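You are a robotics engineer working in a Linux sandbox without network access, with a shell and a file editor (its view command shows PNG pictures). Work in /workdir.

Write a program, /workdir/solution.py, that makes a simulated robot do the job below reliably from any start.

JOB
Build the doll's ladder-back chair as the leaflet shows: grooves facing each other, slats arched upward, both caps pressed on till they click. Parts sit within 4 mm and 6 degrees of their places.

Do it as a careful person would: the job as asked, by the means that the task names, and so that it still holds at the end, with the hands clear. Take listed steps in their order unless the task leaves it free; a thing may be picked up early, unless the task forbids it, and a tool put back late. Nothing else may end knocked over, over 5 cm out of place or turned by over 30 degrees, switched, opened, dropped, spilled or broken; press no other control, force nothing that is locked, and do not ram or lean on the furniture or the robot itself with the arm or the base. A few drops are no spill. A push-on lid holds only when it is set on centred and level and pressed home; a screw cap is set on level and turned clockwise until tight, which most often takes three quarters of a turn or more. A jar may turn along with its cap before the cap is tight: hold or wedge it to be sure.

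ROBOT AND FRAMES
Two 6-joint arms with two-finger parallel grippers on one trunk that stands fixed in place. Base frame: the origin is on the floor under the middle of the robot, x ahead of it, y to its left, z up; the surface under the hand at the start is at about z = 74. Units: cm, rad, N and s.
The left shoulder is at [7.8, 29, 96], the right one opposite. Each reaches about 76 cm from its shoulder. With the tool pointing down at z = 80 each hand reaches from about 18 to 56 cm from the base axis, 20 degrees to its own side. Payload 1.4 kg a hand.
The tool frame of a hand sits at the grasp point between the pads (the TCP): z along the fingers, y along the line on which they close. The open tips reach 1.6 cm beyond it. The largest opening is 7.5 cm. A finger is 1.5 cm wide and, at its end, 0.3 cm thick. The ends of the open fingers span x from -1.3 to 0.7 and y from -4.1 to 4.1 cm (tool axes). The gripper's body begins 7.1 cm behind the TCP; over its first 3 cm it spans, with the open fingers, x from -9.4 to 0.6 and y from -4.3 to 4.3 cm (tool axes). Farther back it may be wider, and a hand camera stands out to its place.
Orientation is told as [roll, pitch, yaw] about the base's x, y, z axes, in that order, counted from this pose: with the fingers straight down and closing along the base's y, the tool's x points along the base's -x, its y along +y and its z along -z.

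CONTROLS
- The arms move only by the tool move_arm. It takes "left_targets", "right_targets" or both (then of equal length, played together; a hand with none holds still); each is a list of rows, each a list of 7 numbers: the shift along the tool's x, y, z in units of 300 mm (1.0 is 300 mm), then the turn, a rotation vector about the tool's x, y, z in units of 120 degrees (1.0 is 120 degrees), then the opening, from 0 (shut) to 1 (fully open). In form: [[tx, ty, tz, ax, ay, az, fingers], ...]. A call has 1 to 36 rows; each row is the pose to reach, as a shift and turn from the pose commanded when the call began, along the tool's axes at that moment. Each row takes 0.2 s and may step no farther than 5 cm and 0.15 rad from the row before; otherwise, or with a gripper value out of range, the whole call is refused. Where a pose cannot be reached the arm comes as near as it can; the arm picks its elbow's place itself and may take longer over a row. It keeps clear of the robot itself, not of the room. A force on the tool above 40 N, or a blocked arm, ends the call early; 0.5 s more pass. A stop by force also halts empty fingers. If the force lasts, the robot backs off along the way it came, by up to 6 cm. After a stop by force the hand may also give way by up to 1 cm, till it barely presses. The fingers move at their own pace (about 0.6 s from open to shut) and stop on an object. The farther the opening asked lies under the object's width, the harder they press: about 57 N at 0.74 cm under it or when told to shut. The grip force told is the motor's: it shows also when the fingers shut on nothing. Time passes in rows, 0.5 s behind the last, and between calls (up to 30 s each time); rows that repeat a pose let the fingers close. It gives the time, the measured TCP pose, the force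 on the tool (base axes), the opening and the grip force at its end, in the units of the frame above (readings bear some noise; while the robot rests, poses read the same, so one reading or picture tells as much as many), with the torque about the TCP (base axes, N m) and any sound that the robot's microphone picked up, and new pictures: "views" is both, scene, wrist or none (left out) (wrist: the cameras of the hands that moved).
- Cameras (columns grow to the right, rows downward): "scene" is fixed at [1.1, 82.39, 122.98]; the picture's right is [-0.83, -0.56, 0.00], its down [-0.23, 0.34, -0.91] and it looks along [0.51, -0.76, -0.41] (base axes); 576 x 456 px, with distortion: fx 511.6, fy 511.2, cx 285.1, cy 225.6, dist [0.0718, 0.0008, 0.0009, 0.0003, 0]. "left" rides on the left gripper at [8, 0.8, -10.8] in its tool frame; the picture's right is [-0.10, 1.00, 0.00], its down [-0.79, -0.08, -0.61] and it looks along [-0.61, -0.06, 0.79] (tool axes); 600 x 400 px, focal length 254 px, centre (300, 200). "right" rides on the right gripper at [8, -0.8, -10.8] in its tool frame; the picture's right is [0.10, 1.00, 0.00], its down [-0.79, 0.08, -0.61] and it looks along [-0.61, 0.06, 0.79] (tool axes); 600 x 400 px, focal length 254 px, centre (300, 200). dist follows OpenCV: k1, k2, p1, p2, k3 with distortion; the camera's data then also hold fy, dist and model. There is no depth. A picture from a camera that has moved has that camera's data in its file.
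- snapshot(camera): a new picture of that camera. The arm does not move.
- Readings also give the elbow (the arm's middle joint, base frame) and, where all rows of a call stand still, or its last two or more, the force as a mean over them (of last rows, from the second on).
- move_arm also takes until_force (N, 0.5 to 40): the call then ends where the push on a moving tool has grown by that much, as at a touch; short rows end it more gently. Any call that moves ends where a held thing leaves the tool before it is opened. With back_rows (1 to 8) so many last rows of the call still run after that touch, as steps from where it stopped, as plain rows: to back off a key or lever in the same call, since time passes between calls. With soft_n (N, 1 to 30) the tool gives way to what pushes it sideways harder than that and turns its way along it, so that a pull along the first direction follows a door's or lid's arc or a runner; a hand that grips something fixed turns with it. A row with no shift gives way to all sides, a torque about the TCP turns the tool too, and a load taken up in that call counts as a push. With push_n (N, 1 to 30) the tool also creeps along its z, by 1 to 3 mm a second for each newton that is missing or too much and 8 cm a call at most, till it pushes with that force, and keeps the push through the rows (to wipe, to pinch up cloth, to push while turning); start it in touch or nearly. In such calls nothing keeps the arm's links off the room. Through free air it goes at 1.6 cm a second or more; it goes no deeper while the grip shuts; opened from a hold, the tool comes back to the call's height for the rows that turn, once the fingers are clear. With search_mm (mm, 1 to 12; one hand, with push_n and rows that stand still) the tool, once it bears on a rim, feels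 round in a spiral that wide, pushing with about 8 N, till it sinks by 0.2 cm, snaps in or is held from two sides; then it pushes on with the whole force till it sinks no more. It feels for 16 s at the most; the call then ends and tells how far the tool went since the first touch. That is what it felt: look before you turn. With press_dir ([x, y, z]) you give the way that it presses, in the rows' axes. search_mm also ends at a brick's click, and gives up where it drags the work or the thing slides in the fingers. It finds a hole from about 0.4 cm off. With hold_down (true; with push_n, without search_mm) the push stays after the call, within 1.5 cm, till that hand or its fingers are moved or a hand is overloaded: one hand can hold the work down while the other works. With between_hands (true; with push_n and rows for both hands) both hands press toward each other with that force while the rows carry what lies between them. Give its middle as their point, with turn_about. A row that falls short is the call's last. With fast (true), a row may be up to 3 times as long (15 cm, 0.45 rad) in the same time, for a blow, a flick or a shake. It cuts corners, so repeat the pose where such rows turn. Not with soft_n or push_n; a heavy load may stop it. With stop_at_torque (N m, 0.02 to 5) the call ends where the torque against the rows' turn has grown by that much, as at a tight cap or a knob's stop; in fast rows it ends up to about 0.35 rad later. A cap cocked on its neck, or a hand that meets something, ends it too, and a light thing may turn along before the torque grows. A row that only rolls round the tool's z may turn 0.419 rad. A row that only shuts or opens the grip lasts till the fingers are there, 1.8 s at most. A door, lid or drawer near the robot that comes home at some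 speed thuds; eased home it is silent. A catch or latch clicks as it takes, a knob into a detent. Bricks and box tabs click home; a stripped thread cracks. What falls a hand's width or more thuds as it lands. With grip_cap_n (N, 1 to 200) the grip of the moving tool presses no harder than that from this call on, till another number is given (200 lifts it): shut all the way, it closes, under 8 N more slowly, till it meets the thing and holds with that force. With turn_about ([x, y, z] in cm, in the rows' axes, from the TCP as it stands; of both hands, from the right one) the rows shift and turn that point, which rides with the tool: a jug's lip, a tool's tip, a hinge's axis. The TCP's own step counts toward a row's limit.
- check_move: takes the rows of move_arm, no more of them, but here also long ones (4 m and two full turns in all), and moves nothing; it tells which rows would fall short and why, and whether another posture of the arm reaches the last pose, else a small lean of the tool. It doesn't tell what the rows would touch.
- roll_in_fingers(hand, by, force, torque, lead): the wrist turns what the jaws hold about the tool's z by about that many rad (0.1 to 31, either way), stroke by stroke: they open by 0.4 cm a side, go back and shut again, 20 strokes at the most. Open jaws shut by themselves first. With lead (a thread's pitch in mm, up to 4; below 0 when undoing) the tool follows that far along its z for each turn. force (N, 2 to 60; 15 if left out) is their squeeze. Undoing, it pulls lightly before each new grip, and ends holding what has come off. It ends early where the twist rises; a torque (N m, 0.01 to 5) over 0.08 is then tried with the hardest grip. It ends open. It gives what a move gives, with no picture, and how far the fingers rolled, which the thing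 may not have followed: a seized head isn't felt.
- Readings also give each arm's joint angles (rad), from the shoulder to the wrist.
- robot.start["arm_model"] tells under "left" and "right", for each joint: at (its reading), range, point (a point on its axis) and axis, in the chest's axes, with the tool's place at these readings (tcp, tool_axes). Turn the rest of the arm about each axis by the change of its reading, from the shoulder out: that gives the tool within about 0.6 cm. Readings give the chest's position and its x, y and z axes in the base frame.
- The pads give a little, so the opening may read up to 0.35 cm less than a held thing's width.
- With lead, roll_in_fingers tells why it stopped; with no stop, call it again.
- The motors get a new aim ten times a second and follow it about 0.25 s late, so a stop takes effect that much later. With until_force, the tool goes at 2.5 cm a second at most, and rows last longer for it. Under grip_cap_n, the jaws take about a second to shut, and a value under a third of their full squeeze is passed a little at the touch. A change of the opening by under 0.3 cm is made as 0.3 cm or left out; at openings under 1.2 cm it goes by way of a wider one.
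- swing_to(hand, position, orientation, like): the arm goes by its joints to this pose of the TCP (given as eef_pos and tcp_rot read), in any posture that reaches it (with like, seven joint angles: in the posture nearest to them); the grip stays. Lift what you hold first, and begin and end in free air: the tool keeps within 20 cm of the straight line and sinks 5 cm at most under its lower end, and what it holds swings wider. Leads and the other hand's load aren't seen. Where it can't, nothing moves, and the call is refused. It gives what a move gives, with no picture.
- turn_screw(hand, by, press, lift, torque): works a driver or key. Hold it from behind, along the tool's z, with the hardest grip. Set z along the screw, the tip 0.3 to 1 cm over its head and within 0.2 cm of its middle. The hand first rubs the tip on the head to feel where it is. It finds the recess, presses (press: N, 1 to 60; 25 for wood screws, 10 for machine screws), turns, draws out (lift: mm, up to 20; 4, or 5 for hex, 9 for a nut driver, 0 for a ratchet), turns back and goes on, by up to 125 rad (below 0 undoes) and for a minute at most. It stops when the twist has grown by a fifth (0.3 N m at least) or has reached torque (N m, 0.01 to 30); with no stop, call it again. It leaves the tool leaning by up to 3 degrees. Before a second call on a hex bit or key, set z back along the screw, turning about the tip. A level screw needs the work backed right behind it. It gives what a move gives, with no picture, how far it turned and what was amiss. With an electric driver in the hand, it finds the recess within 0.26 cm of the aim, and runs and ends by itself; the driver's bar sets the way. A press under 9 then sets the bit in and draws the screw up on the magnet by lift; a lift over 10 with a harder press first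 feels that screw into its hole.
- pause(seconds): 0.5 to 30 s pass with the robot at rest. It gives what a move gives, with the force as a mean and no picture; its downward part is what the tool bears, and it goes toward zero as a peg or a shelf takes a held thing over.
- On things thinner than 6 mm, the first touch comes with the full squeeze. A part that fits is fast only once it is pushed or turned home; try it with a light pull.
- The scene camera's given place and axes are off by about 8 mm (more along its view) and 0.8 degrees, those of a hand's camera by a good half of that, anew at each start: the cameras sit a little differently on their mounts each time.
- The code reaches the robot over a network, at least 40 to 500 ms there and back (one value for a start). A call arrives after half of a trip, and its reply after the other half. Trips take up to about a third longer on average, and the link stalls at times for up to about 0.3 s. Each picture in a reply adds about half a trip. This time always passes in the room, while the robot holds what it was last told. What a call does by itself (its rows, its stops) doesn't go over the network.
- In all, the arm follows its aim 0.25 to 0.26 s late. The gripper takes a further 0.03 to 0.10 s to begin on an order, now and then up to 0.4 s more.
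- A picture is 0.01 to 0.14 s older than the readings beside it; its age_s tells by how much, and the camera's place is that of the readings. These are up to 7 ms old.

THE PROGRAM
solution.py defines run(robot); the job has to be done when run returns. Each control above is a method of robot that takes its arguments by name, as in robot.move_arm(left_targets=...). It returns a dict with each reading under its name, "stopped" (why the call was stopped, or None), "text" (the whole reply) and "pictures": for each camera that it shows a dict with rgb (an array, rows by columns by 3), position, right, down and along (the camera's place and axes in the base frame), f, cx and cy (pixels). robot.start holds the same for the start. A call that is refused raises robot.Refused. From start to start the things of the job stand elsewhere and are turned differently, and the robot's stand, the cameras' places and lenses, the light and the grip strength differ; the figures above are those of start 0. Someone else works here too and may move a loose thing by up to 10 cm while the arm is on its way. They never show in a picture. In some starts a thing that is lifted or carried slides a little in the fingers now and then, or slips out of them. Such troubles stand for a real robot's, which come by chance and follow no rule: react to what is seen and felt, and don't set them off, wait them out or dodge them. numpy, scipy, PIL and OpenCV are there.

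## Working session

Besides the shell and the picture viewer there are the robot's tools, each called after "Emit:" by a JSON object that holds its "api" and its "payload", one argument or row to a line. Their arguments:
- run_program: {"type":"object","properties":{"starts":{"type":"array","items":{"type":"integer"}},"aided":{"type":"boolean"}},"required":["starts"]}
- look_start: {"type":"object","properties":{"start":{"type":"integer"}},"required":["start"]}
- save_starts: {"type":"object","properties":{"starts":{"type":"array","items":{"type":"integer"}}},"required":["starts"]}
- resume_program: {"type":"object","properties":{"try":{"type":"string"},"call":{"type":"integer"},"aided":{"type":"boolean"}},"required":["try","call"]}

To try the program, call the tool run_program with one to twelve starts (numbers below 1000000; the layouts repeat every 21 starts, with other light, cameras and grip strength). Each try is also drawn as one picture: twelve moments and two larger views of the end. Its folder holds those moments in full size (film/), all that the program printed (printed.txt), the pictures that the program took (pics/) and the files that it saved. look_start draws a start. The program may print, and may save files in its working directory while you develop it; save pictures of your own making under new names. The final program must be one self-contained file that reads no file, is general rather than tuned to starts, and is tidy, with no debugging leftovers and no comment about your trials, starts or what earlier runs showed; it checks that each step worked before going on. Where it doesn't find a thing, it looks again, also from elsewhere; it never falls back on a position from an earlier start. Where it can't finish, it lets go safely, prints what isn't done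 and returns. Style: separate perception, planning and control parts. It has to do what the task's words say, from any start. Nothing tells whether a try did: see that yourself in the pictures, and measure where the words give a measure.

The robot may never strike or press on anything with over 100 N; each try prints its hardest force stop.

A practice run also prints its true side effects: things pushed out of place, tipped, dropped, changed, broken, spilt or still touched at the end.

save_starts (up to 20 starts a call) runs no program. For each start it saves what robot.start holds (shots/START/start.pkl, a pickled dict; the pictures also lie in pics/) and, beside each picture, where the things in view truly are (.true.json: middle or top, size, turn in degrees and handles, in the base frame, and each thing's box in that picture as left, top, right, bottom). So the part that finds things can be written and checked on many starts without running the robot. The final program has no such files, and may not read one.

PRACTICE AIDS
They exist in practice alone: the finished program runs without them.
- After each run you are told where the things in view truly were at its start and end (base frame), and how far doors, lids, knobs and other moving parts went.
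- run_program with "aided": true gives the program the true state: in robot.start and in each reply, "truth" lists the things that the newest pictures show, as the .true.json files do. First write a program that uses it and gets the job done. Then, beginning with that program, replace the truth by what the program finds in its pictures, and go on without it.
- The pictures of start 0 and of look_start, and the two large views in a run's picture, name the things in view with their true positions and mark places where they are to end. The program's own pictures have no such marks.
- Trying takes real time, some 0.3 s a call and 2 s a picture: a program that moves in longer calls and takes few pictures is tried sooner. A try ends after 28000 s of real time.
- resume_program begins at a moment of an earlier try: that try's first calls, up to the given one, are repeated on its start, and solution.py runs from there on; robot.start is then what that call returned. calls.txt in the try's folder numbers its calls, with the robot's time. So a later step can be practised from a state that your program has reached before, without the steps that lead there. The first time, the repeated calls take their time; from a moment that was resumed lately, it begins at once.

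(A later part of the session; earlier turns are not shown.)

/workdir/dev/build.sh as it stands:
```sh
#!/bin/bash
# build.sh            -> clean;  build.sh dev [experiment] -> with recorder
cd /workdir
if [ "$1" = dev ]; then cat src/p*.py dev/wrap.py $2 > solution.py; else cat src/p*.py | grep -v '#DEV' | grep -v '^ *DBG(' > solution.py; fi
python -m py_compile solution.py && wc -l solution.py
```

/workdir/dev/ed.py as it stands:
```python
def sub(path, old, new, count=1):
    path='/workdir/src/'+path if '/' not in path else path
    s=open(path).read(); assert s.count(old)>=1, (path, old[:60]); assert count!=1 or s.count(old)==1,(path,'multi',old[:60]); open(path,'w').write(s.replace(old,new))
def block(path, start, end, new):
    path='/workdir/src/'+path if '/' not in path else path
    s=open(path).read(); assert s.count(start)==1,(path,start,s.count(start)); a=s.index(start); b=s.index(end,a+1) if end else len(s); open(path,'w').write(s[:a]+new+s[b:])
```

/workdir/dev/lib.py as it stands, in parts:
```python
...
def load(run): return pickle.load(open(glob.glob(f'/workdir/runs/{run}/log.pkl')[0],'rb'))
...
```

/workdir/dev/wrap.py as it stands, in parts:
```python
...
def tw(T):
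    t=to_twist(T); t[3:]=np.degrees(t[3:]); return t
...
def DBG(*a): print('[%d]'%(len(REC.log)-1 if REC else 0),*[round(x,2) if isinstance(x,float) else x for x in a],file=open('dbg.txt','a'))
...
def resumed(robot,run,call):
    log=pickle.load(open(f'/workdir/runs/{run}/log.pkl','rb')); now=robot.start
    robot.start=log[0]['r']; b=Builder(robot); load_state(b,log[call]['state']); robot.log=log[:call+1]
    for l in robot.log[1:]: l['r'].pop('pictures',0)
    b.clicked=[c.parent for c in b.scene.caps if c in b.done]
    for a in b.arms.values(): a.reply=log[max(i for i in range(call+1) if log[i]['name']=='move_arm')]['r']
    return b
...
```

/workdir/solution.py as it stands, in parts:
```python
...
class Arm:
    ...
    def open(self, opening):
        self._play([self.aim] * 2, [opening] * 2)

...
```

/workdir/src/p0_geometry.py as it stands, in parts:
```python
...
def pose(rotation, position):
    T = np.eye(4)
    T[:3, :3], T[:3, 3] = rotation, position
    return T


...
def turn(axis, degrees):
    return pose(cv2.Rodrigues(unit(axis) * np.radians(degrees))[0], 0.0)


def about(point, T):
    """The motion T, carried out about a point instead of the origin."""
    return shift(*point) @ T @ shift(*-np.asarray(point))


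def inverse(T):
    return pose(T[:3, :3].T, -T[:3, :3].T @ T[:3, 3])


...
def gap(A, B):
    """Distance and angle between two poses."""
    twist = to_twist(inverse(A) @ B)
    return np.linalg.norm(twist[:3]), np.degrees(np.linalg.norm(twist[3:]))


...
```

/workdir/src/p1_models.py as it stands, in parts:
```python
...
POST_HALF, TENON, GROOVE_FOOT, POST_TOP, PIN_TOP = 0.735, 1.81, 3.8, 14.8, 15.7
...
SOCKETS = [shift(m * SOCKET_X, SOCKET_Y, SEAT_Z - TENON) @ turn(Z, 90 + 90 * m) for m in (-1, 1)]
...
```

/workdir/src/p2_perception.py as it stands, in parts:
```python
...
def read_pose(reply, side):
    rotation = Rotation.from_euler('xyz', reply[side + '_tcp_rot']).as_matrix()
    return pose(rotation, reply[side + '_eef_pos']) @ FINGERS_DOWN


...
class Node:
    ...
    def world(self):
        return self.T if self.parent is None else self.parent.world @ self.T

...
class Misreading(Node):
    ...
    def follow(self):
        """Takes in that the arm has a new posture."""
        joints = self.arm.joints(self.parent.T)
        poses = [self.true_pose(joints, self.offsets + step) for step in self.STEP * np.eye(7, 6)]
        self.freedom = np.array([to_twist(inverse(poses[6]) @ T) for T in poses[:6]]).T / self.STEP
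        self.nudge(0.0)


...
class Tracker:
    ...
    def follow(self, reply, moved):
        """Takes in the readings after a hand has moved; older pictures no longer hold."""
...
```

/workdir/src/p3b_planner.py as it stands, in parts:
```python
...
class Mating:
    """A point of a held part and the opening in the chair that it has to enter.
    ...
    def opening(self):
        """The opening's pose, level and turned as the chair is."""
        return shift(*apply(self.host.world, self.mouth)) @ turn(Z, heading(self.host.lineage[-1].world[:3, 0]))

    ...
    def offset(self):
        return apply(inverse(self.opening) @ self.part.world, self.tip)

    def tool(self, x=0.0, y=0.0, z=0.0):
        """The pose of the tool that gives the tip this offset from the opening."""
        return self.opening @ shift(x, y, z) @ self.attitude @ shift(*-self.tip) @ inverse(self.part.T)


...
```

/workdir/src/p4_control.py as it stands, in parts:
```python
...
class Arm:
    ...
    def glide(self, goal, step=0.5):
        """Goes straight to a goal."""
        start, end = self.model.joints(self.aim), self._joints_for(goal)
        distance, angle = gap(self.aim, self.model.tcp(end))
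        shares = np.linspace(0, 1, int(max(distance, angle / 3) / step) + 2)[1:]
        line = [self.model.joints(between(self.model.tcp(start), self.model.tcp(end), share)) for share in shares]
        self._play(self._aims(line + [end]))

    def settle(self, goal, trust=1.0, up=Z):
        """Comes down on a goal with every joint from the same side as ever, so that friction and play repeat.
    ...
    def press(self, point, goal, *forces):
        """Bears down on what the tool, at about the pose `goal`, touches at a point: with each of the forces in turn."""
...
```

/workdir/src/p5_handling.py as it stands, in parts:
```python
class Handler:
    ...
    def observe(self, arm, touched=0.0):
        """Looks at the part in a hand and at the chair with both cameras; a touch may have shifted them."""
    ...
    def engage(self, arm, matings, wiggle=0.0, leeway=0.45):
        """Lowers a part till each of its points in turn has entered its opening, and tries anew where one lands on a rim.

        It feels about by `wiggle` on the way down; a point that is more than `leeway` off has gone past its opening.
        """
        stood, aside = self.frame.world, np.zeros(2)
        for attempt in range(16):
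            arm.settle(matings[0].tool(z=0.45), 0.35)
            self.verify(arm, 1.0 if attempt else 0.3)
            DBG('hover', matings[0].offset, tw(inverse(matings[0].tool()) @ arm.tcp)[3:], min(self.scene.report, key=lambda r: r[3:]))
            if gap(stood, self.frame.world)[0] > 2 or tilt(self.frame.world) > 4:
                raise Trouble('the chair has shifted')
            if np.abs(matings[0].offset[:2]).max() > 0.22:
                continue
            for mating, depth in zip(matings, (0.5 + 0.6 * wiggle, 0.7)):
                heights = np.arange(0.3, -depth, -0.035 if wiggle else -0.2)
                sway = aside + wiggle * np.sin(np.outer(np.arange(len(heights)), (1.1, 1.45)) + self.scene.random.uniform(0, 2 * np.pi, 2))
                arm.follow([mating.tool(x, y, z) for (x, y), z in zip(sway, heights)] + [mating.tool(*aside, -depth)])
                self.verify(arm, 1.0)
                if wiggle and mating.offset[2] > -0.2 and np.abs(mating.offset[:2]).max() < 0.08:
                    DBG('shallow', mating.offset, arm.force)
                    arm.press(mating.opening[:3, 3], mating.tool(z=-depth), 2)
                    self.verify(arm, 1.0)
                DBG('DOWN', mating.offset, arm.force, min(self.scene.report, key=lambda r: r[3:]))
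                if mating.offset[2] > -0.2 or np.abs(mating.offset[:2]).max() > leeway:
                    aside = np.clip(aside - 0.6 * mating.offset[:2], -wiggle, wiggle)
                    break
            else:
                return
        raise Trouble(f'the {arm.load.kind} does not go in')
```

```bash
cd /workdir/dev; for r in ../runs/023_*; do echo $(basename $r) snaps $(grep -c -E 'heard:.*(snap|click)' $r/dbg.txt) astray $(grep -c astray $r/dbg.txt) hover $(grep -c hover $r/dbg.txt) poke $(grep -c poke $r/dbg.txt) nudge $(grep -c nudge $r/dbg.txt) $(grep 'inspect' $r/dbg.txt | tail -1 | tr -d "'(,)"); done; grep -h 'heard' ../runs/023_*/dbg.txt | sed 's/^\[[0-9]*\] *//' | sort | uniq -c; grep -h astray ../runs/023_*/dbg.txt | cut -c1-140; sed -n '1,/TROUBLE/p' ../runs/023_start71/dbg.txt | grep -v try | tail -62 | cut -c1-130
```

```text
023_start58 snaps 2 astray 4 hover 8 poke 1 nudge 0 [376] inspect [po 72 po 67 sl 73 sl 66 sl 72 ca 53 ca 49 pa 66]
023_start59 snaps 2 astray 0 hover 17 poke 0 nudge 0 [424] inspect [po 73 po 78 sl 74 sl 72 sl 77 ca 65 ca 69 pa 67]
023_start60 snaps 2 astray 0 hover 13 poke 0 nudge 0 [389] inspect [po 78 po 81 sl 79 sl 79 sl 80 ca 79 ca 70 pa 74]
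023_start61 snaps 2 astray 0 hover 16 poke 0 nudge 0 [392] inspect [po 81 po 78 sl 81 sl 80 sl 81 ca 71 ca 68 pa 77]
023_start62 snaps 2 astray 0 hover 9 poke 0 nudge 0 [357] inspect [po 73 po 65 sl 71 sl 68 sl 73 ca 65 ca 60 pa 67]
023_start63 snaps 2 astray 0 hover 12 poke 0 nudge 0 [398] inspect [po 77 po 73 sl 79 sl 77 sl 75 ca 66 ca 61 pa 70]
023_start64 snaps 2 astray 1 hover 12 poke 0 nudge 0 [394] inspect [po 82 po 79 sl 81 sl 79 sl 79 ca 69 ca 67 pa 75]
023_start65 snaps 2 astray 3 hover 16 poke 0 nudge 0 [503] inspect [po 81 po 76 sl 76 sl 76 sl 76 ca 76 ca 69 pa 76]
023_start66 snaps 2 astray 0 hover 16 poke 0 nudge 0 [484] inspect [po 78 po 76 sl 74 sl 78 sl 77 ca 64 ca 73 pa 74]
023_start68 snaps 2 astray 1 hover 14 poke 0 nudge 0 [399] inspect [po 77 po 77 sl 78 sl 72 sl 75 ca 64 ca 56 pa 75]
023_start71 snaps 2 astray 2 hover 28 poke 0 nudge 0 [532] inspect [po 77 po 75 sl 81 sl 77 sl 78 ca 66 ca 72 pa 73]
023_start75 snaps 2 astray 0 hover 17 poke 0 nudge 0 [423] inspect [po 80 po 80 sl 79 sl 78 sl 79 ca 69 ca 68 pa 78]
     24 heard: snap
      1 heard: thud | stopped in row 24 (left hand): the held thing left the tool; the commanded pose is now the measured one
[144] astray ['slat'] slL39 slL69 boL61 caL72
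[149] astray ['slat'] slL28 slL67 boL66 slL67 boL66 caL68
[203] astray ['slat'] frL71 poL66 poL63 slL64 slL34 boL68 leL79 paL51 caL72
[258] astray ['pad'] frR70 poR75 slR76 boR73 boR63 leR80 caR80 caR56 paR33
[155] astray ['slat'] slL40 slL83 boL79 frL78 leL84 boL79 caL81
[23] astray ['pad'] poR83 boR76 leR74 paR32
[25] astray ['pad'] poR83 boR76 leR75 paR25
[27] astray ['pad'] poR83 boR75 leR77 paR25
[273] astray ['cap'] boL74 leL85 caL11
[23] astray ['pad'] poR84 boR78 leR83 paR35
[25] astray ['pad'] poR84 boR78 leR82 paR28
[4] find board True [44.43 34.04 75.29] -93.34 0.0
[4] find board True [ 45.61 -26.75  75.29] -88.47 0.0
[4] find leaflet True [71.67  4.06 87.1 ] 0.56 0.6
[4] find frame True [54.87  1.44 78.25] -70.5 0.0
[4] find cap True [ 34.49 -20.78  76.02] 0.43 0.0
[4] find cap True [60.67 25.98 75.22] -0.05 0.0
[4] find pad True [ 45.15 -34.72  75.64] 149.64 0.0
[4] shove right [ 4.43 -1.55  9.68] -0.56 [37.  1.]
[7] approach frame [-1.11  0.82 -2.11 -0.34 -0.49 -1.04] frR74 leR78 boR77 caR80
[9] approach frame [-0.06 -0.04 -0.02  0.19  0.15  0.16] frR75 leR78 boR80 caR79 boR84
[11] grip 1.03 [0.1 0.3 1.2]
[18] post right [   0.      0.     10.2  -172.13    0.     52.63] 0.0
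[21] approach post [-5.34  0.5  -7.03 -0.15 -0.74  0.16] poR80 boR81 leR81
[23] astray ['pad'] poR84 boR78 leR83 paR35
[23] approach post [ 0.25  0.02 -0.09  0.28  0.65  0.02] poR84 boR78 leR83 paR35
[25] astray ['pad'] poR84 boR78 leR82 paR28
[25] approach post [-0.06 -0.02  0.   -0.08 -0.11  0.3 ] poR84 boR78 leR82 paR28
[27] grip 1.41 [ 0.1 -0.7  0.6]
[29] gauge [0.87 0.83 0.79 0.71 0.73 0.68 0.64 0.62]
[31] gauge [0.86 0.79 0.71 0.57 0.46 0.35 0.33 0.35]
[32] view left 37.93 far 23 off -47 seat 1.0
[36] offer [ 0.46 -0.59  1.14] [   5.49   -0.      8.3  -172.15    0.21   52.48] frL75 poR78 slR74 slR67 boR75 poR81 frR84 poL78 b
[39] offer [-0.02  0.02  0.96] frL76 poR81 frR83 poL74
[42] hover [ 0.04 -0.    0.39] [-0.08  0.01  0.03] poL74
[45] DOWN [0.07 0.37 0.13] [0.1 0.5 0.8] poL73
[48] hover [ 0.01 -0.07  0.37] [-0.18  0.07 -0.  ] frL75
[51] DOWN [-0.13  0.23  0.13] [0.9 0.2 1.7] frL75
[54] hover [-0.1   0.05  0.41] [-0.03 -0.1  -0.11] poL74
[57] DOWN [-0.14  0.18  0.13] [-0.1  0.5  0.7] frL75
[60] hover [-0.09  0.16  0.92] [ 0.37 -0.04 -0.31] poL74
[63] DOWN [0.15 0.   0.14] [-0.5 -0.5  1.1] frL75
[66] hover [-0.07 -0.15  0.26] [-0.35  0.24  0.23] frL76
[69] DOWN [0.1  0.18 0.13] [-1.3 -1.7 -0.4] frL76
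[72] hover [-0.11 -0.15  0.45] [-0.15 -0.23  0.01] poL75
[75] shallow [-0.07 -0.02  0.05] [-0.1  0.   1.2]
[78] DOWN [-0.01 -0.02  0.01] [-1.8 -0.3  0.7] poL75
[81] hover [-0.1  -0.09  0.15] [-0.21  0.39 -0.28] poL75
[84] shallow [-0.04  0.05  0.14] [ 0.3  0.8 -0.5]
[87] DOWN [-0.01 -0.02  0.  ] [-0.3 -0.8  2.1] frL76
[90] hover [-0.21 -0.2   0.18] [-0.22  0.03  0.09] frL75
[93] DOWN [0.1  0.05 0.16] [0.1 0.5 0. ] frL76
[96] hover [-0.2  -0.01  0.56] [ 0.23 -0.19 -0.  ] poL74
[99] shallow [-0.01 -0.02  0.04] [-0.6 -0.4 -0.1]
[102] DOWN [-0.02  0.01 -0.01] [0.1 0.  0.8] frL76
[105] hover [-0.23  0.05  0.25] [ 0.08  0.21 -0.2 ] frL75
[108] hover [0.06 0.07 0.44] [ 0.2  -0.01  0.28] frL76
[111] DOWN [0.09 0.04 0.21] [-0.3  0.5  0.4] frL76
[114] hover [-0.17  0.02  0.33] [ 0.07  0.15 -0.12] frL76
[117] shallow [-0.01 -0.02  0.01] [-0.6 -1.5 -0.1]
[120] DOWN [ 0.   -0.04  0.01] [-1.4  0.4  0.5] frL76
[123] hover [-0.05 -0.05  0.3 ] [ 0.14  0.13 -0.1 ] frL75
[126] shallow [0.04 0.07 0.13] [0.6 0.4 0.3]
[129] DOWN [-0.03 -0.   -0.15] [-2.   0.3 -1.4] frL74
[132] hover [-0.22  0.08  0.32] [-0.05  0.19 -0.36] frL75
[135] hover [ 0.03 -0.08  0.39] [-0.14  0.19  0.27] frL76
[138] shallow [-0.06  0.04  0.  ] [-0.2  0.1  1.7]
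[141] DOWN [-0.04  0.03  0.  ] [ 0.1 -0.6  1.8] poL75
[144] hover [-0.    0.13  1.45] [ 0.9  -0.44 -0.37] poL75
[147] shallow [-0.05 -0.02  0.01] [1.4 0.2 2.3]
[150] DOWN [-0.03  0.   -0.08] [-0.9  0.   2.6] frL75
[150] TROUBLE the post does not go in 
```

View /workdir/runs/023_start71/film.png

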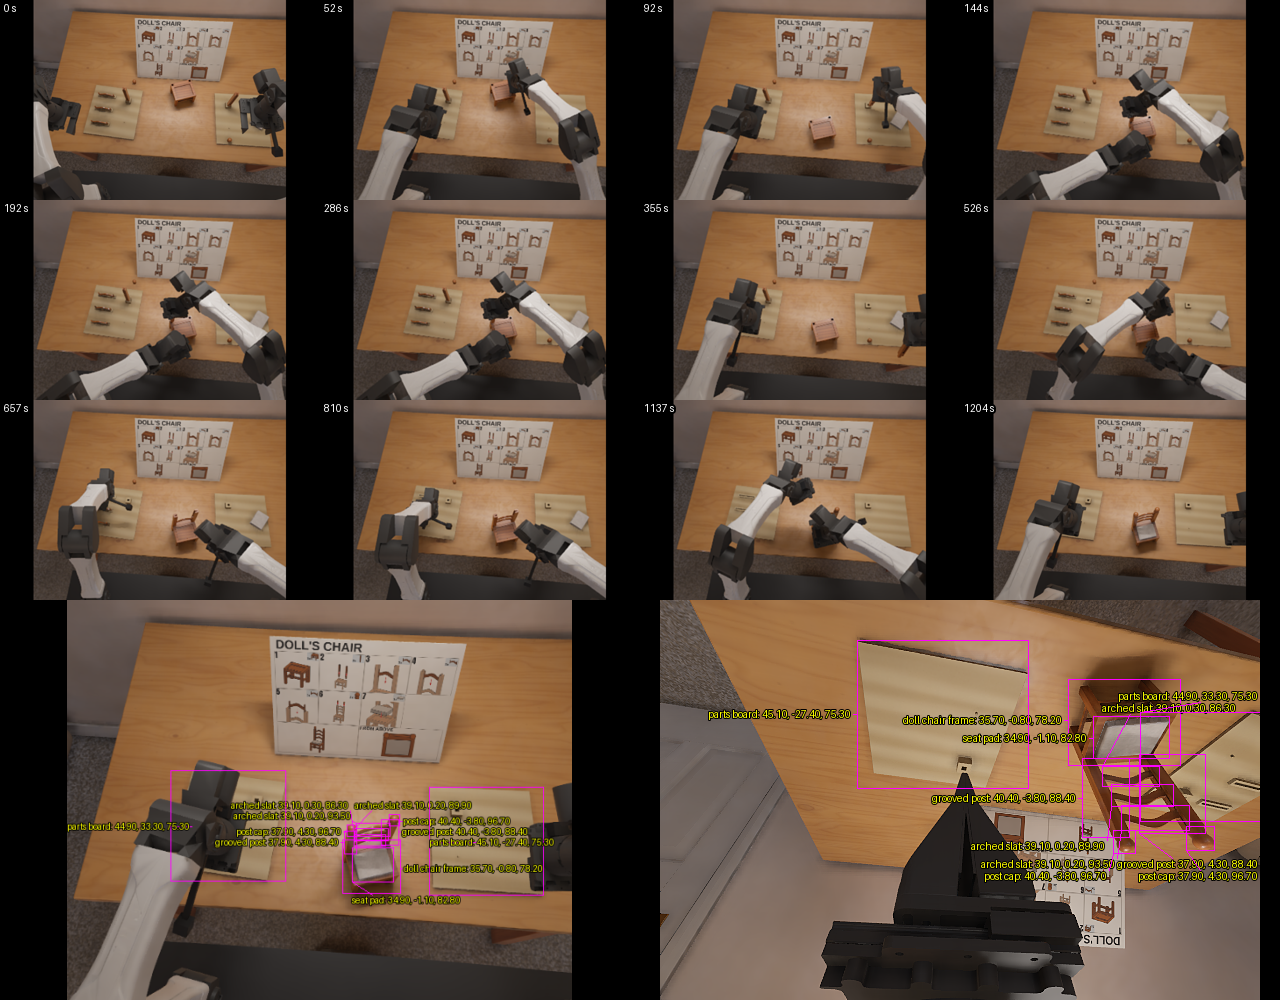

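```bash
cd /workdir/dev; python - <<'E'
from lib import *
log=load('023_start71')
for i in list(range(40,130)):
    l=log[i]
    if l['name']=='move_arm':
        aim,_,lead=l['state']['arms']['right']; R=read_pose(l['r'],'right')
        print(i,l['stack'][-3],(aim-R)[:3,3],R[2,3].round(2),l['r']['right_contact_force'],(lead*1000).round())
E
for r in ../runs/02[13]_*; do echo $(basename $r) $(grep -A1 shallow $r/dbg.txt | grep DOWN | sed -E 's/.*DOWN \[[^ ]* *[^ ]+ +[^ ]+ +([^ ]+) *\] .*/\1/' | cut -c1-40); done
```

```text
40 settle [ 0.09 -0.01  0.67] 93.26 [0.7, 1.1, -1.3] [ -5. -13.   1.  -4.   9.  -8.]
43 follow [-0.09  0.09 -0.16] 92.97 [0.1, 0.5, 0.8] [ -5. -13.   1.  -4.   9.  -8.]
46 settle [0.1  0.03 0.7 ] 93.21 [1.6, 0.9, 0.4] [ -5. -13.   1.  -4.  10.  -8.]
49 follow [-0.07 -0.05 -0.15] 92.96 [0.9, 0.2, 1.7] [ -5. -13.   1.  -4.  10.  -8.]
52 settle [ 0.02 -0.01  0.65] 93.27 [1.3, 0.8, 0.1] [ -4. -14.   2.  -4.   9.  -8.]
55 follow [-0.1  -0.04 -0.12] 92.94 [-0.1, 0.5, 0.7] [ -4. -14.   2.  -4.   9.  -8.]
58 settle [-0.03 -0.01  0.15] 93.75 [-0.2, 0.4, 0.4] [ -4. -13.   7.  -8.   9.  -9.]
61 follow [-0.16 -0.03 -0.33] 92.95 [-0.5, -0.5, 1.1] [ -4. -13.   7.  -8.   9.  -9.]
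64 settle [ 0.08 -0.01  0.61] 93.12 [1.0, 0.4, -0.3] [ -4. -15.   9. -10.   9.  -9.]
67 follow [-0.16 -0.01 -0.22] 92.92 [-1.3, -1.7, -0.4] [ -4. -15.   9. -10.   9.  -9.]
70 settle [0.07 0.04 0.45] 93.31 [1.3, 0.3, -0.2] [ -4. -14.   8. -11.   9.  -9.]
73 follow [-0.01 -0.02 -0.21] 92.88 [-0.1, 0.0, 1.2] [ -4. -14.   8. -11.   9.  -9.]
76 press [-0.1  -0.28 -0.98] 92.76 [-1.8, -0.3, 0.7] [ -4. -14.   8. -11.   9.  -9.]
79 settle [ 0.08 -0.03  0.66] 93.03 [1.2, 0.9, -0.8] [ -4. -16.  10. -12.   9. -10.]
82 follow [-0.05 -0.06 -0.21] 92.97 [0.3, 0.8, -0.5] [ -4. -16.  10. -12.   9. -10.]
85 press [-0.07 -0.28 -0.93] 92.77 [-0.3, -0.8, 2.1] [ -4. -16.  10. -12.   9. -10.]
88 settle [ 0.13 -0.01  0.76] 93.0 [1.5, 1.0, -0.5] [ -4. -16.   7.  -9.   9.  -9.]
91 follow [-0.01  0.02 -0.21] 92.97 [0.1, 0.5, 0.0] [ -4. -16.   7.  -9.   9.  -9.]
94 settle [ 0.04 -0.06  0.44] 93.44 [1.7, 0.3, -0.8] [ -5. -15.   7.  -9.   9.  -8.]
97 follow [-0.02  0.05 -0.12] 92.88 [-0.6, -0.4, -0.1] [ -5. -15.   7.  -9.   9.  -8.]
100 press [-0.1  -0.23 -0.9 ] 92.75 [0.1, 0.0, 0.8] [ -5. -15.   7.  -9.   9.  -8.]
103 settle [ 0.14 -0.05  0.64] 93.13 [1.1, 1.7, 0.4] [ -5. -14.   4.  -6.   9.  -7.]
106 settle [-0.02  0.03  0.59] 93.32 [1.5, 1.9, 0.7] [ -4. -14.   4.  -5.   9.  -6.]
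109 follow [-0.13  0.07 -0.23] 93.01 [-0.3, 0.5, 0.4] [ -4. -14.   4.  -5.   9.  -6.]
112 settle [ 0.02 -0.09  0.61] 93.22 [1.7, 1.2, 0.1] [ -5. -15.   5.  -5.  11.  -6.]
115 follow [-0.1   0.1  -0.02] 92.83 [-0.6, -1.5, -0.1] [ -5. -15.   5.  -5.  11.  -6.]
118 press [-0.05 -0.29 -0.9 ] 92.78 [-1.4, 0.4, 0.5] [ -5. -15.   5.  -5.  11.  -6.]
121 settle [ 0.05 -0.01  0.64] 93.17 [0.9, 1.0, 0.3] [ -5. -13.   2.  -2.  10.  -7.]
124 follow [-0.12  0.09 -0.17] 92.97 [0.6, 0.4, 0.3] [ -5. -13.   2.  -2.  10.  -7.]
127 press [-0.18 -0.24 -0.71] 92.62 [-2.0, 0.3, -1.4] [ -5. -13.   2.  -2.  10.  -7.]
021_start46
021_start47 -0.35
021_start48 -0.3
021_start49
021_start50
021_start51
021_start52
021_start53 0.06
021_start54
021_start55 0.03 -0.53
021_start56 -0.36
021_start57 -0.33
023_start58
023_start59 0.02 0.04 -0.01
023_start60 0.
023_start61 -0.39
023_start62 -0.53
023_start63 -0.26
023_start64 -0.33
023_start65 -0.11 0. -0.29
023_start66
023_start68 0.05 -0.52
023_start71 0.01 0. -0.01 0.01 -0.15 0. -0.08
023_start75 -0.58
```

```bash
cd /workdir/dev; cat x_res.py; sed -n 45,140p ../src/p0_geometry.py; sed -n 72,80p ../runs/023_start71/calls.txt; grep -n -B2 -A1 shallow ../runs/023_start59/dbg.txt ../runs/023_start65/dbg.txt | cut -c13-120
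```

```text
def main(robot):
    b=resumed(robot,'021_start50',333)
    b.fit_slat(b.to_do()[0])
    b.back_off(False)
    return T


def shift(x=0.0, y=0.0, z=0.0):
    return pose(np.eye(3), (x, y, z))


def from_twist(twist):
    """The pose of a shift and a rotation vector (rad), given as six numbers."""
    return pose(cv2.Rodrigues(np.array(twist[3:], float))[0], twist[:3])


def to_twist(T):
    return np.r_[T[:3, 3], Rotation.from_matrix(T[:3, :3]).as_rotvec()]


def turn(axis, degrees):
    return pose(cv2.Rodrigues(unit(axis) * np.radians(degrees))[0], 0.0)


def about(point, T):
    """The motion T, carried out about a point instead of the origin."""
    return shift(*point) @ T @ shift(*-np.asarray(point))


def inverse(T):
    return pose(T[:3, :3].T, -T[:3, :3].T @ T[:3, 3])


def apply(T, points):
    return np.asarray(points) @ T[:3, :3].T + T[:3, 3]


def unit(vector):
    return np.asarray(vector, float) / np.linalg.norm(vector)


def heading(vector):
    return np.degrees(np.arctan2(vector[1], vector[0]))


def wrap(degrees):
    return (degrees + 180.0) % 360.0 - 180.0


def tilt(T):
    return np.degrees(np.arccos(np.clip(T[2, 2], -1.0, 1.0)))


def gap(A, B):
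    """Distance and angle between two poses."""
    twist = to_twist(inverse(A) @ B)
    return np.linalg.norm(twist[:3]), np.degrees(np.linalg.norm(twist[3:]))


def tool_pose(position, yaw, pitch):
    """Fingers down, then swung up by `pitch` toward the heading `yaw`."""
    return shift(*position) @ turn(Z, yaw) @ turn(Y, -pitch) @ FINGERS_DOWN


def tool_poses(yaws, pitches, rolls):
    """A stack of poses at the origin, turned as by `tool_pose` and then rolled about the fingers."""
    poses = np.tile(np.eye(4), (len(yaws), 1, 1))
    poses[:, :3, :3] = Rotation.from_euler('ZYZ', np.c_[yaws, -pitches, -rolls], degrees=True).as_matrix()
    return poses @ FINGERS_DOWN


def corners(*ranges):
    return np.array(list(itertools.product(*ranges)), float)


def circle(radius, z, count):
    angles = np.arange(count) * 2 * np.pi / count
    return np.c_[radius * np.cos(angles), radius * np.sin(angles), np.full(count, z)]


def raised(T, height):
    return shift(z=height) @ T


def on_table(T):
    return shift(*T[:2, 3], TABLE_Z) @ turn(Z, heading(T[:3, 0]))


def between(A, B, share):
    return A @ from_twist(share * to_twist(inverse(A) @ B))


def slide(start, spot, angle, share=1.0):
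    """A thing's pose on its straight way to a spot while it turns about the vertical by an angle."""
    return shift(*share * (spot - start[:3, 3])) @ about(start[:3, 3], turn(Z, share * angle)) @ start


def level_with(rest, T):
    """The pose that is as high and as tilted as `rest`, but placed and turned as T is."""
    return slide(rest, np.r_[T[:2, 3], rest[2, 3]], heading((T @ inverse(rest))[:3, 0]))
72 196.9 s snapshot
73 204.2 s move_arm
74 204.5 s snapshot
75 204.9 s snapshot
76 207.3 s move_arm
77 207.6 s snapshot
78 208.0 s snapshot
79 211.3 s move_arm
80 211.6 s snapshot
start59/dbg.txt-33-[50] DOWN [0.14 0.24 0.14] [-0.7 -0.6  0.1] frL72
start59/dbg.txt-34-[53] hover [-0.07 -0.04  0.37] [-0.04 -0.14  0.02] frL71
start59/dbg.txt:35:[56] shallow [ 0.01 -0.02  0.02] [-0.9 -1.2 -0.1]
start59/dbg.txt-36-[59] DOWN [ 0.01 -0.02  0.02] [-1.7 -1.5  0.6] frL72

start59/dbg.txt-39-[68] hover [-0.13 -0.24  0.43] [-0.37 -0.11  0.06] frL73
start59/dbg.txt-40-[71] hover [-0.05  0.04  0.49] [ 0.2   0.12 -0.01] frL72
start59/dbg.txt:41:[74] shallow [-0.01  0.01  0.16] [-0.1 -0.2  1.3]
start59/dbg.txt-42-[77] DOWN [ 0.04 -0.02  0.04] [-0.8  0.2  0.9] frL73

start59/dbg.txt-44-[83] DOWN [-0.11  0.16  0.11] [-0.1  1.1  2.8] frL72
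start59/dbg.txt-45-[86] hover [-0.15 -0.15  0.4 ] [-0.1  -0.05 -0.01] frL73
start59/dbg.txt:46:[89] shallow [ 0.04 -0.04  0.04] [ 0.2 -0.3  0. ]
start59/dbg.txt-47-[92] DOWN [-0.01  0.02 -0.01] [-1.5 -0.4  0.4] frL73

start65/dbg.txt-35-[41] offer [-0.01  0.01  1.  ] frL82 poR80 frR81 poL83
start65/dbg.txt-36-[44] hover [0.1  0.07 0.54] [ 0.05 -0.21  0.27] poL80
start65/dbg.txt:37:[47] shallow [-0.01 -0.   -0.04] [-0.8  0.6 -0.8]
start65/dbg.txt-38-[50] DOWN [-0.01 -0.   -0.11] [-0.3  1.5  0.1] poR81

start65/dbg.txt-46-[74] hover [-0.25 -0.05  0.47] [ 0.   -0.38 -0.03] frL81
start65/dbg.txt-47-[77] hover [ 0.   -0.07  0.29] [-0.09 -0.1   0.08] frL81
start65/dbg.txt:48:[80] shallow [-0.02  0.    0.  ] [-0.8 -0.6 -0.4]
start65/dbg.txt-49-[83] DOWN [ 0. -0.  0.] [-1.2 -0.9  0.3] poR81
start65/dbg.txt-50-[86] hover [-0.15 -0.09  0.65] [-0.32  0.09 -0.4 ] poR81
start65/dbg.txt:51:[89] shallow [-0.04  0.03  0.  ] [0.6 0.3 0.6]
start65/dbg.txt-52-[92] DOWN [-0.02  0.   -0.29] [-0.6  0.   0.1] poR80
```

```bash
cd /workdir/dev; cat > x_twirl.py <<'E'
def main(robot):
    b=resumed(robot,'023_start71',78); sc=b.scene; arm=b.arms['right']; post=arm.load
    place=min(SOCKETS,key=lambda s: gap(b.frame.world@s,post.world)[0])
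    m=Mating(post,(0,0,0),pose(place[:3,:3],0),b.frame,place[:3,3]+TENON*Z)
    def rep(tag): b.observe(arm,1.0); DBG(tag,m.offset,tw(inverse(b.frame.world@place)@post.world)[3:],arm.force); return m.offset[2]<-0.2
    def twirl(amp,side):
        ph=np.arange(24)*np.pi/4
        arm.follow([about(m.opening[:3,3],turn(Z,amp*np.sin(p)))@m.tool(side*np.sin(1.5*p),side*np.cos(1.5*p),-1.5) for p in ph]+[m.tool(z=-1.5)])
    k=0
    for trial in range(16):
        if trial:
            arm.glide(m.tool(z=1.0)); arm.settle(m.tool(z=0.45),0.35); b.observe(arm,1.0)
            heights=np.arange(0.3,-0.68,-0.035)
            sway=(0,-0.1)+0.3*np.sin(np.outer(np.arange(len(heights)),(1.1,1.45))+sc.random.uniform(0,2*np.pi,2))
            arm.follow([m.tool(x,y,z) for (x,y),z in zip(sway,heights)]+[m.tool(0,-0.1,-0.68)])
        if rep('down') or np.abs(m.offset[:2]).max()>0.16: continue
        if k%3==0: twirl(4,0.0); rep('   twirl')
        elif k%3==1: twirl(4,0.4); rep('   twirl+side')
        else: arm.press(m.opening[:3,3],m.tool(z=-0.3),3,6); rep('   press6')
        k+=1
E
./build.sh dev dev/x_twirl.py
```

```text
2512 solution.py
```

Emit:
{"api": "resume_program", "payload": {
  "try": "023_start71",
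  "call": 78,
  "aided": true
}}

```text
start 71: the program ran to its end; ended at 445 s after 113 calls; force stops 0; side effects: dollchair post1 is still touched; picture: runs/024_start71/film.png
truly, at the start (base frame, cm): doll chair frame middle [55.1, 0.7, 78.2], turned -72.0 degrees; grooved post middle [50.6, 26.9, 82.6], turned 176.0 degrees; grooved post middle [51.1, -21.4, 82.6], turned -179.0 degrees; arched slat middle [38.5, 38.8, 76.6], turned -94.0 degrees; arched slat middle [45.5, 38.3, 76.6], turned -94.0 degrees; arched slat middle [52.5, 37.7, 76.6], turned -94.0 degrees; seat pad middle [44.7, -35.2, 75.7], turned 147.0 degrees; post cap middle [61.2, 25.2, 75.2], turned -12.0 degrees; post cap middle [34.3, -21.1, 76.0], turned -127.0 degrees; parts board middle [45.2, -27.4, 75.3], turned -89.0 degrees; parts board middle [45.1, 33.3, 75.3], turned -94.0 degrees
truly, at the end (base frame, cm): doll chair frame middle [34.3, 0.4, 78.4], turned -78.0 degrees; grooved post middle [50.6, 26.9, 82.6], turned 176.0 degrees; grooved post middle [37.2, 5.1, 90.3], turned -81.0 degrees; arched slat middle [38.5, 38.8, 76.6], turned -94.0 degrees; arched slat middle [45.5, 38.3, 76.6], turned -94.0 degrees; arched slat middle [52.5, 37.7, 76.6], turned -94.0 degrees; seat pad middle [44.7, -35.2, 75.7], turned 147.0 degrees; post cap middle [61.2, 25.2, 75.2], turned -12.0 degrees; post cap middle [34.2, -21.2, 76.0], turned -127.0 degrees; parts board middle [45.1, 33.3, 75.3], turned -94.0 degrees; leaflet middle [74.0, 3.0, 87.3], turned -90.0 degrees; parts board middle [45.1, -27.4, 75.3], turned -89.0 degrees
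calls 192 pics 106 wall 319 cpu 32
```

```bash
cd /workdir; cat runs/024*/dbg.txt | cut -c1-150
```

```text
[80] down [-0.   -0.02  0.  ] [ 0.27  0.6  -0.46] [-1.8 -0.3  0.7]
[83]    twirl [-0.03  0.03 -0.96] [0.78 0.21 1.82] [-0.4  0.7 -1. ]
[90] down [-0.06  0.16  0.12] [ 0.58  0.89 -0.64] [-0.8 -0.6  1.1]
[97] down [0.08 0.36 0.13] [ 0.94  0.53 -0.67] [1.6 1.  2.1]
[104] down [-0.12  0.2   0.27] [ 0.61  0.91 -0.62] [-0.5  0.4  0.2]
[111] down [0.11 0.2  0.13] [ 0.72  0.53 -0.68] [0.7 0.3 1.2]
[118] down [0.12 0.33 0.13] [ 0.74  0.55 -0.81] [ 0.4 -0.4  0.6]
[125] down [0.1  0.32 0.15] [ 0.83  0.44 -0.68] [-0.1  0.9  0.8]
[132] down [-0.03  0.01 -0.13] [-0.01  0.72 -0.52] [-0.9  0.2  0.1]
[135]    twirl+side [-0.01  0.04 -0.69] [0.68 0.56 2.49] [-1.4 -1.1  0.9]
[142] down [0.   0.21 0.14] [ 0.34  0.7  -0.67] [ 0.5 -0.5  1.7]
[149] down [-0.02 -0.   -0.62] [-0.16  0.4  -0.45] [0.  0.7 0.6]
[156] down [0.09 0.31 0.14] [ 0.83  0.76 -0.81] [-0.5 -0.8  2.6]
[163] down [-0.02  0.02 -0.81] [-0.69  0.08  0.27] [ 0.8  0.6 -0.5]
[170] down [0.21 0.17 0.14] [ 0.23  0.54 -0.98] [ 0.  -1.   2.3]
[177] down [ 0.    0.02 -1.55] [-0.95 -0.16 -0.19] [-0.3  0.1 -0.9]
[181] surprise 3 [('fr', 42, 76)]
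[184] surprise 3 [('fr', 39, 75)]
[184] down [-0.01  0.04 -1.25] [-0.67  0.41  0.83] [ 1.3 -0.2 -0.2]
[191] down [0.11 0.19 0.14] [ 1.57  1.18 -1.19] [ 0.7 -0.2  4.3]
```

```bash
cd /workdir/dev; python - <<'E'
from ed import *
sub('p5_handling.py','''np.abs(mating.offset[:2]).max() < 0.08:
                    DBG('shallow', mating.offset, arm.force)
                    arm.press(mating.opening[:3, 3], mating.tool(z=-depth), 2)
''','''np.abs(mating.offset[:2]).max() < 0.1:
                    DBG('shallow', mating.offset, arm.force)
                    twists = 3.5 * np.sin(np.linspace(0, 6 * np.pi, 25))
                    arm.follow([about(mating.opening[:3, 3], turn(Z, twist)) @ mating.tool(z=-2 * depth) for twist in twists])
''')
sub('p5_handling.py','''        It feels about by `wiggle` on the way down; a point that is more than `leeway` off has gone past its opening.
''','''        With a `wiggle` it feels about by so much on the way down, and twists to and fro where it catches in the mouth.
        A point that is more than `leeway` off has gone past its opening.
''')
E
./build.sh; cd ..; python -m pyflakes solution.py 2>&1 | head; python - <<'E'
import ast,re,collections
s=open('/workdir/solution.py').read(); t=ast.parse(s)
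words=collections.Counter(n.id if isinstance(n,ast.Name) else n.attr for n in ast.walk(t) if isinstance(n,(ast.Name,ast.Attribute)) and isinstance(n.ctx,ast.Load))
for n in ast.walk(t):
    if isinstance(n,(ast.FunctionDef,ast.ClassDef)) and not words[n.name] and not n.name.startswith('__'): print('unused def',n.name)
    if isinstance(n,ast.Attribute) and isinstance(n.ctx,ast.Store) and not words[n.attr]: print('unused attr',n.attr)
    if isinstance(n,ast.Name) and isinstance(n.ctx,ast.Store) and not words[n.id] and n.id!='_': print('unused name',n.id,n.lineno)
    if isinstance(n,ast.FunctionDef):
        loads={m.id for m in ast.walk(n) if isinstance(m,ast.Name) and isinstance(m.ctx,ast.Load)}
        st={m.id for m in ast.walk(n) if isinstance(m,ast.Name) and isinstance(m.ctx,ast.Store)}|{a.arg for a in n.args.args}
        if st-loads-{'_'}: print('in',n.name,st-loads-{'_'})
print(collections.Counter(len(l)//10*10 for l in s.split('\n') if len(l)>=120))
print([l for l in s.split('\n') if 'DBG' in l or 'report' in l or 'DEV' in l])
E
cat src/p1b_kin.py
```

```text
2402 solution.py
python3.13: No module named pyflakes
unused def wrap
unused def run
in outline {'eye'}
in lookout {'self'}
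in search {'found'}
Counter({120: 50, 130: 23, 140: 5})
[]


class Kinematics:
    """One arm: a swivel, three parallel hinges, a wrist hinge and a roll."""

    AXES = (Z, Y, Y, Y, X, Z)
    STIFFNESS = 100 * np.array([80.0, 80.0, 80.0, 10.0, 10.0, 10.0])    # N cm per rad

    def __init__(self, start, side):
        model, joints = start['arm_model'][side], [0, 1, 3, 4, 5, 6]
        chest = pose(np.array(start['chest axes']).T, start['chest position'])
        points = apply(chest, np.array(model['point'])[joints])
        axes = np.array(model['axis'])[joints] @ chest[:3, :3].T
        tool = chest @ from_twist(to_twist(pose(np.array(model['tool_axes']).T, model['tcp'])))
        wrist = points[5] + axes[5] * (axes[5] @ (points[4] - points[5]))
        self.base = np.r_[points[0, :2], points[1, 2]]
        chain = np.array([self.base, points[1], points[2], points[3], wrist])
        self.lengths = np.linalg.norm(np.diff(chain, axis=0), axis=1)
        out, upper, fore, drop = self.lengths
        self.links = [shift(*self.base), shift(x=out), shift(z=upper), shift(z=fore), shift(z=-drop), shift()]
        self.tool = FINGERS_DOWN @ shift(*-apply(inverse(tool), wrist))
        q = self.joints(tool)
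        signs = np.sign([F[:3, :3] @ own @ given for F, own, given in zip(self.frames(q), self.AXES, axes)])
        spans = np.array(model['range'])[joints] - np.array(model['at'])[joints, None]
        self.low, self.high = np.sort(q[:, None] + signs[:, None] * spans).T
        self.low[1] = max(self.low[1], -1.0)        # leaning back farther, the arm meets the trunk

    def frames(self, q):
        steps = (link @ from_twist(np.r_[0, 0, 0, axis * angle]) for link, axis, angle in zip(self.links, self.AXES, q))
        return list(itertools.accumulate(steps, np.matmul))

    def tcp(self, q):
        return self.frames(q)[-1] @ self.tool

    def joints(self, tcp):
        """Joint angles for a pose, or for a stack of poses; the arm is straight where it is too far off."""
        out, upper, fore, drop = self.lengths
        ahead, aside, up, _ = np.moveaxis(shift(*-self.base) @ tcp @ inverse(self.tool), (-2, -1), (0, 1))
        swivel = np.arctan2(aside[3], ahead[3])
        ahead, aside = np.cos(swivel) * ahead + np.sin(swivel) * aside, np.cos(swivel) * aside - np.sin(swivel) * ahead
        pitch = np.arctan2(ahead[2], up[2])
        hinge, roll = -np.arcsin(np.clip(aside[2], -1, 1)), np.arctan2(aside[0], aside[1])
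        x, z = ahead[3] + drop * np.sin(pitch) - out, up[3] + drop * np.cos(pitch)
        elbow = np.arccos(np.clip((x * x + z * z - upper ** 2 - fore ** 2) / (2 * upper * fore), -1, 1))
        shoulder = np.arctan2(x, z) - np.arctan2(fore * np.sin(elbow), upper + fore * np.cos(elbow))
        return np.stack([swivel, shoulder, elbow, pitch - shoulder - elbow, hinge, roll], -1)

    def slack(self, q):
        """How far (rad) joint angles lie inside their ranges."""
        return np.min([np.minimum(q - self.low, self.high - q).min(-1), q[..., 2] - 0.4, 1.25 - abs(q[..., 4])], 0)

    def within_range(self, q):
        return np.clip(q, np.maximum(self.low + 0.06, [-9, -9, 0.5, -9, -9, -9]), self.high - 0.06)

    def give(self, q, force, point):
        """How far the joints' aims must lead for the hand to push with a force at a point."""
        torques = [np.cross(point - F[:3, 3], force) @ F[:3, :3] @ axis for F, axis in zip(self.frames(q), self.AXES)]
        return np.array(torques) / self.STIFFNESS

    def outward(self, point):
        """The heading from the shoulder to a point."""
        return heading(np.asarray(point)[:2] - self.base[:2])
```

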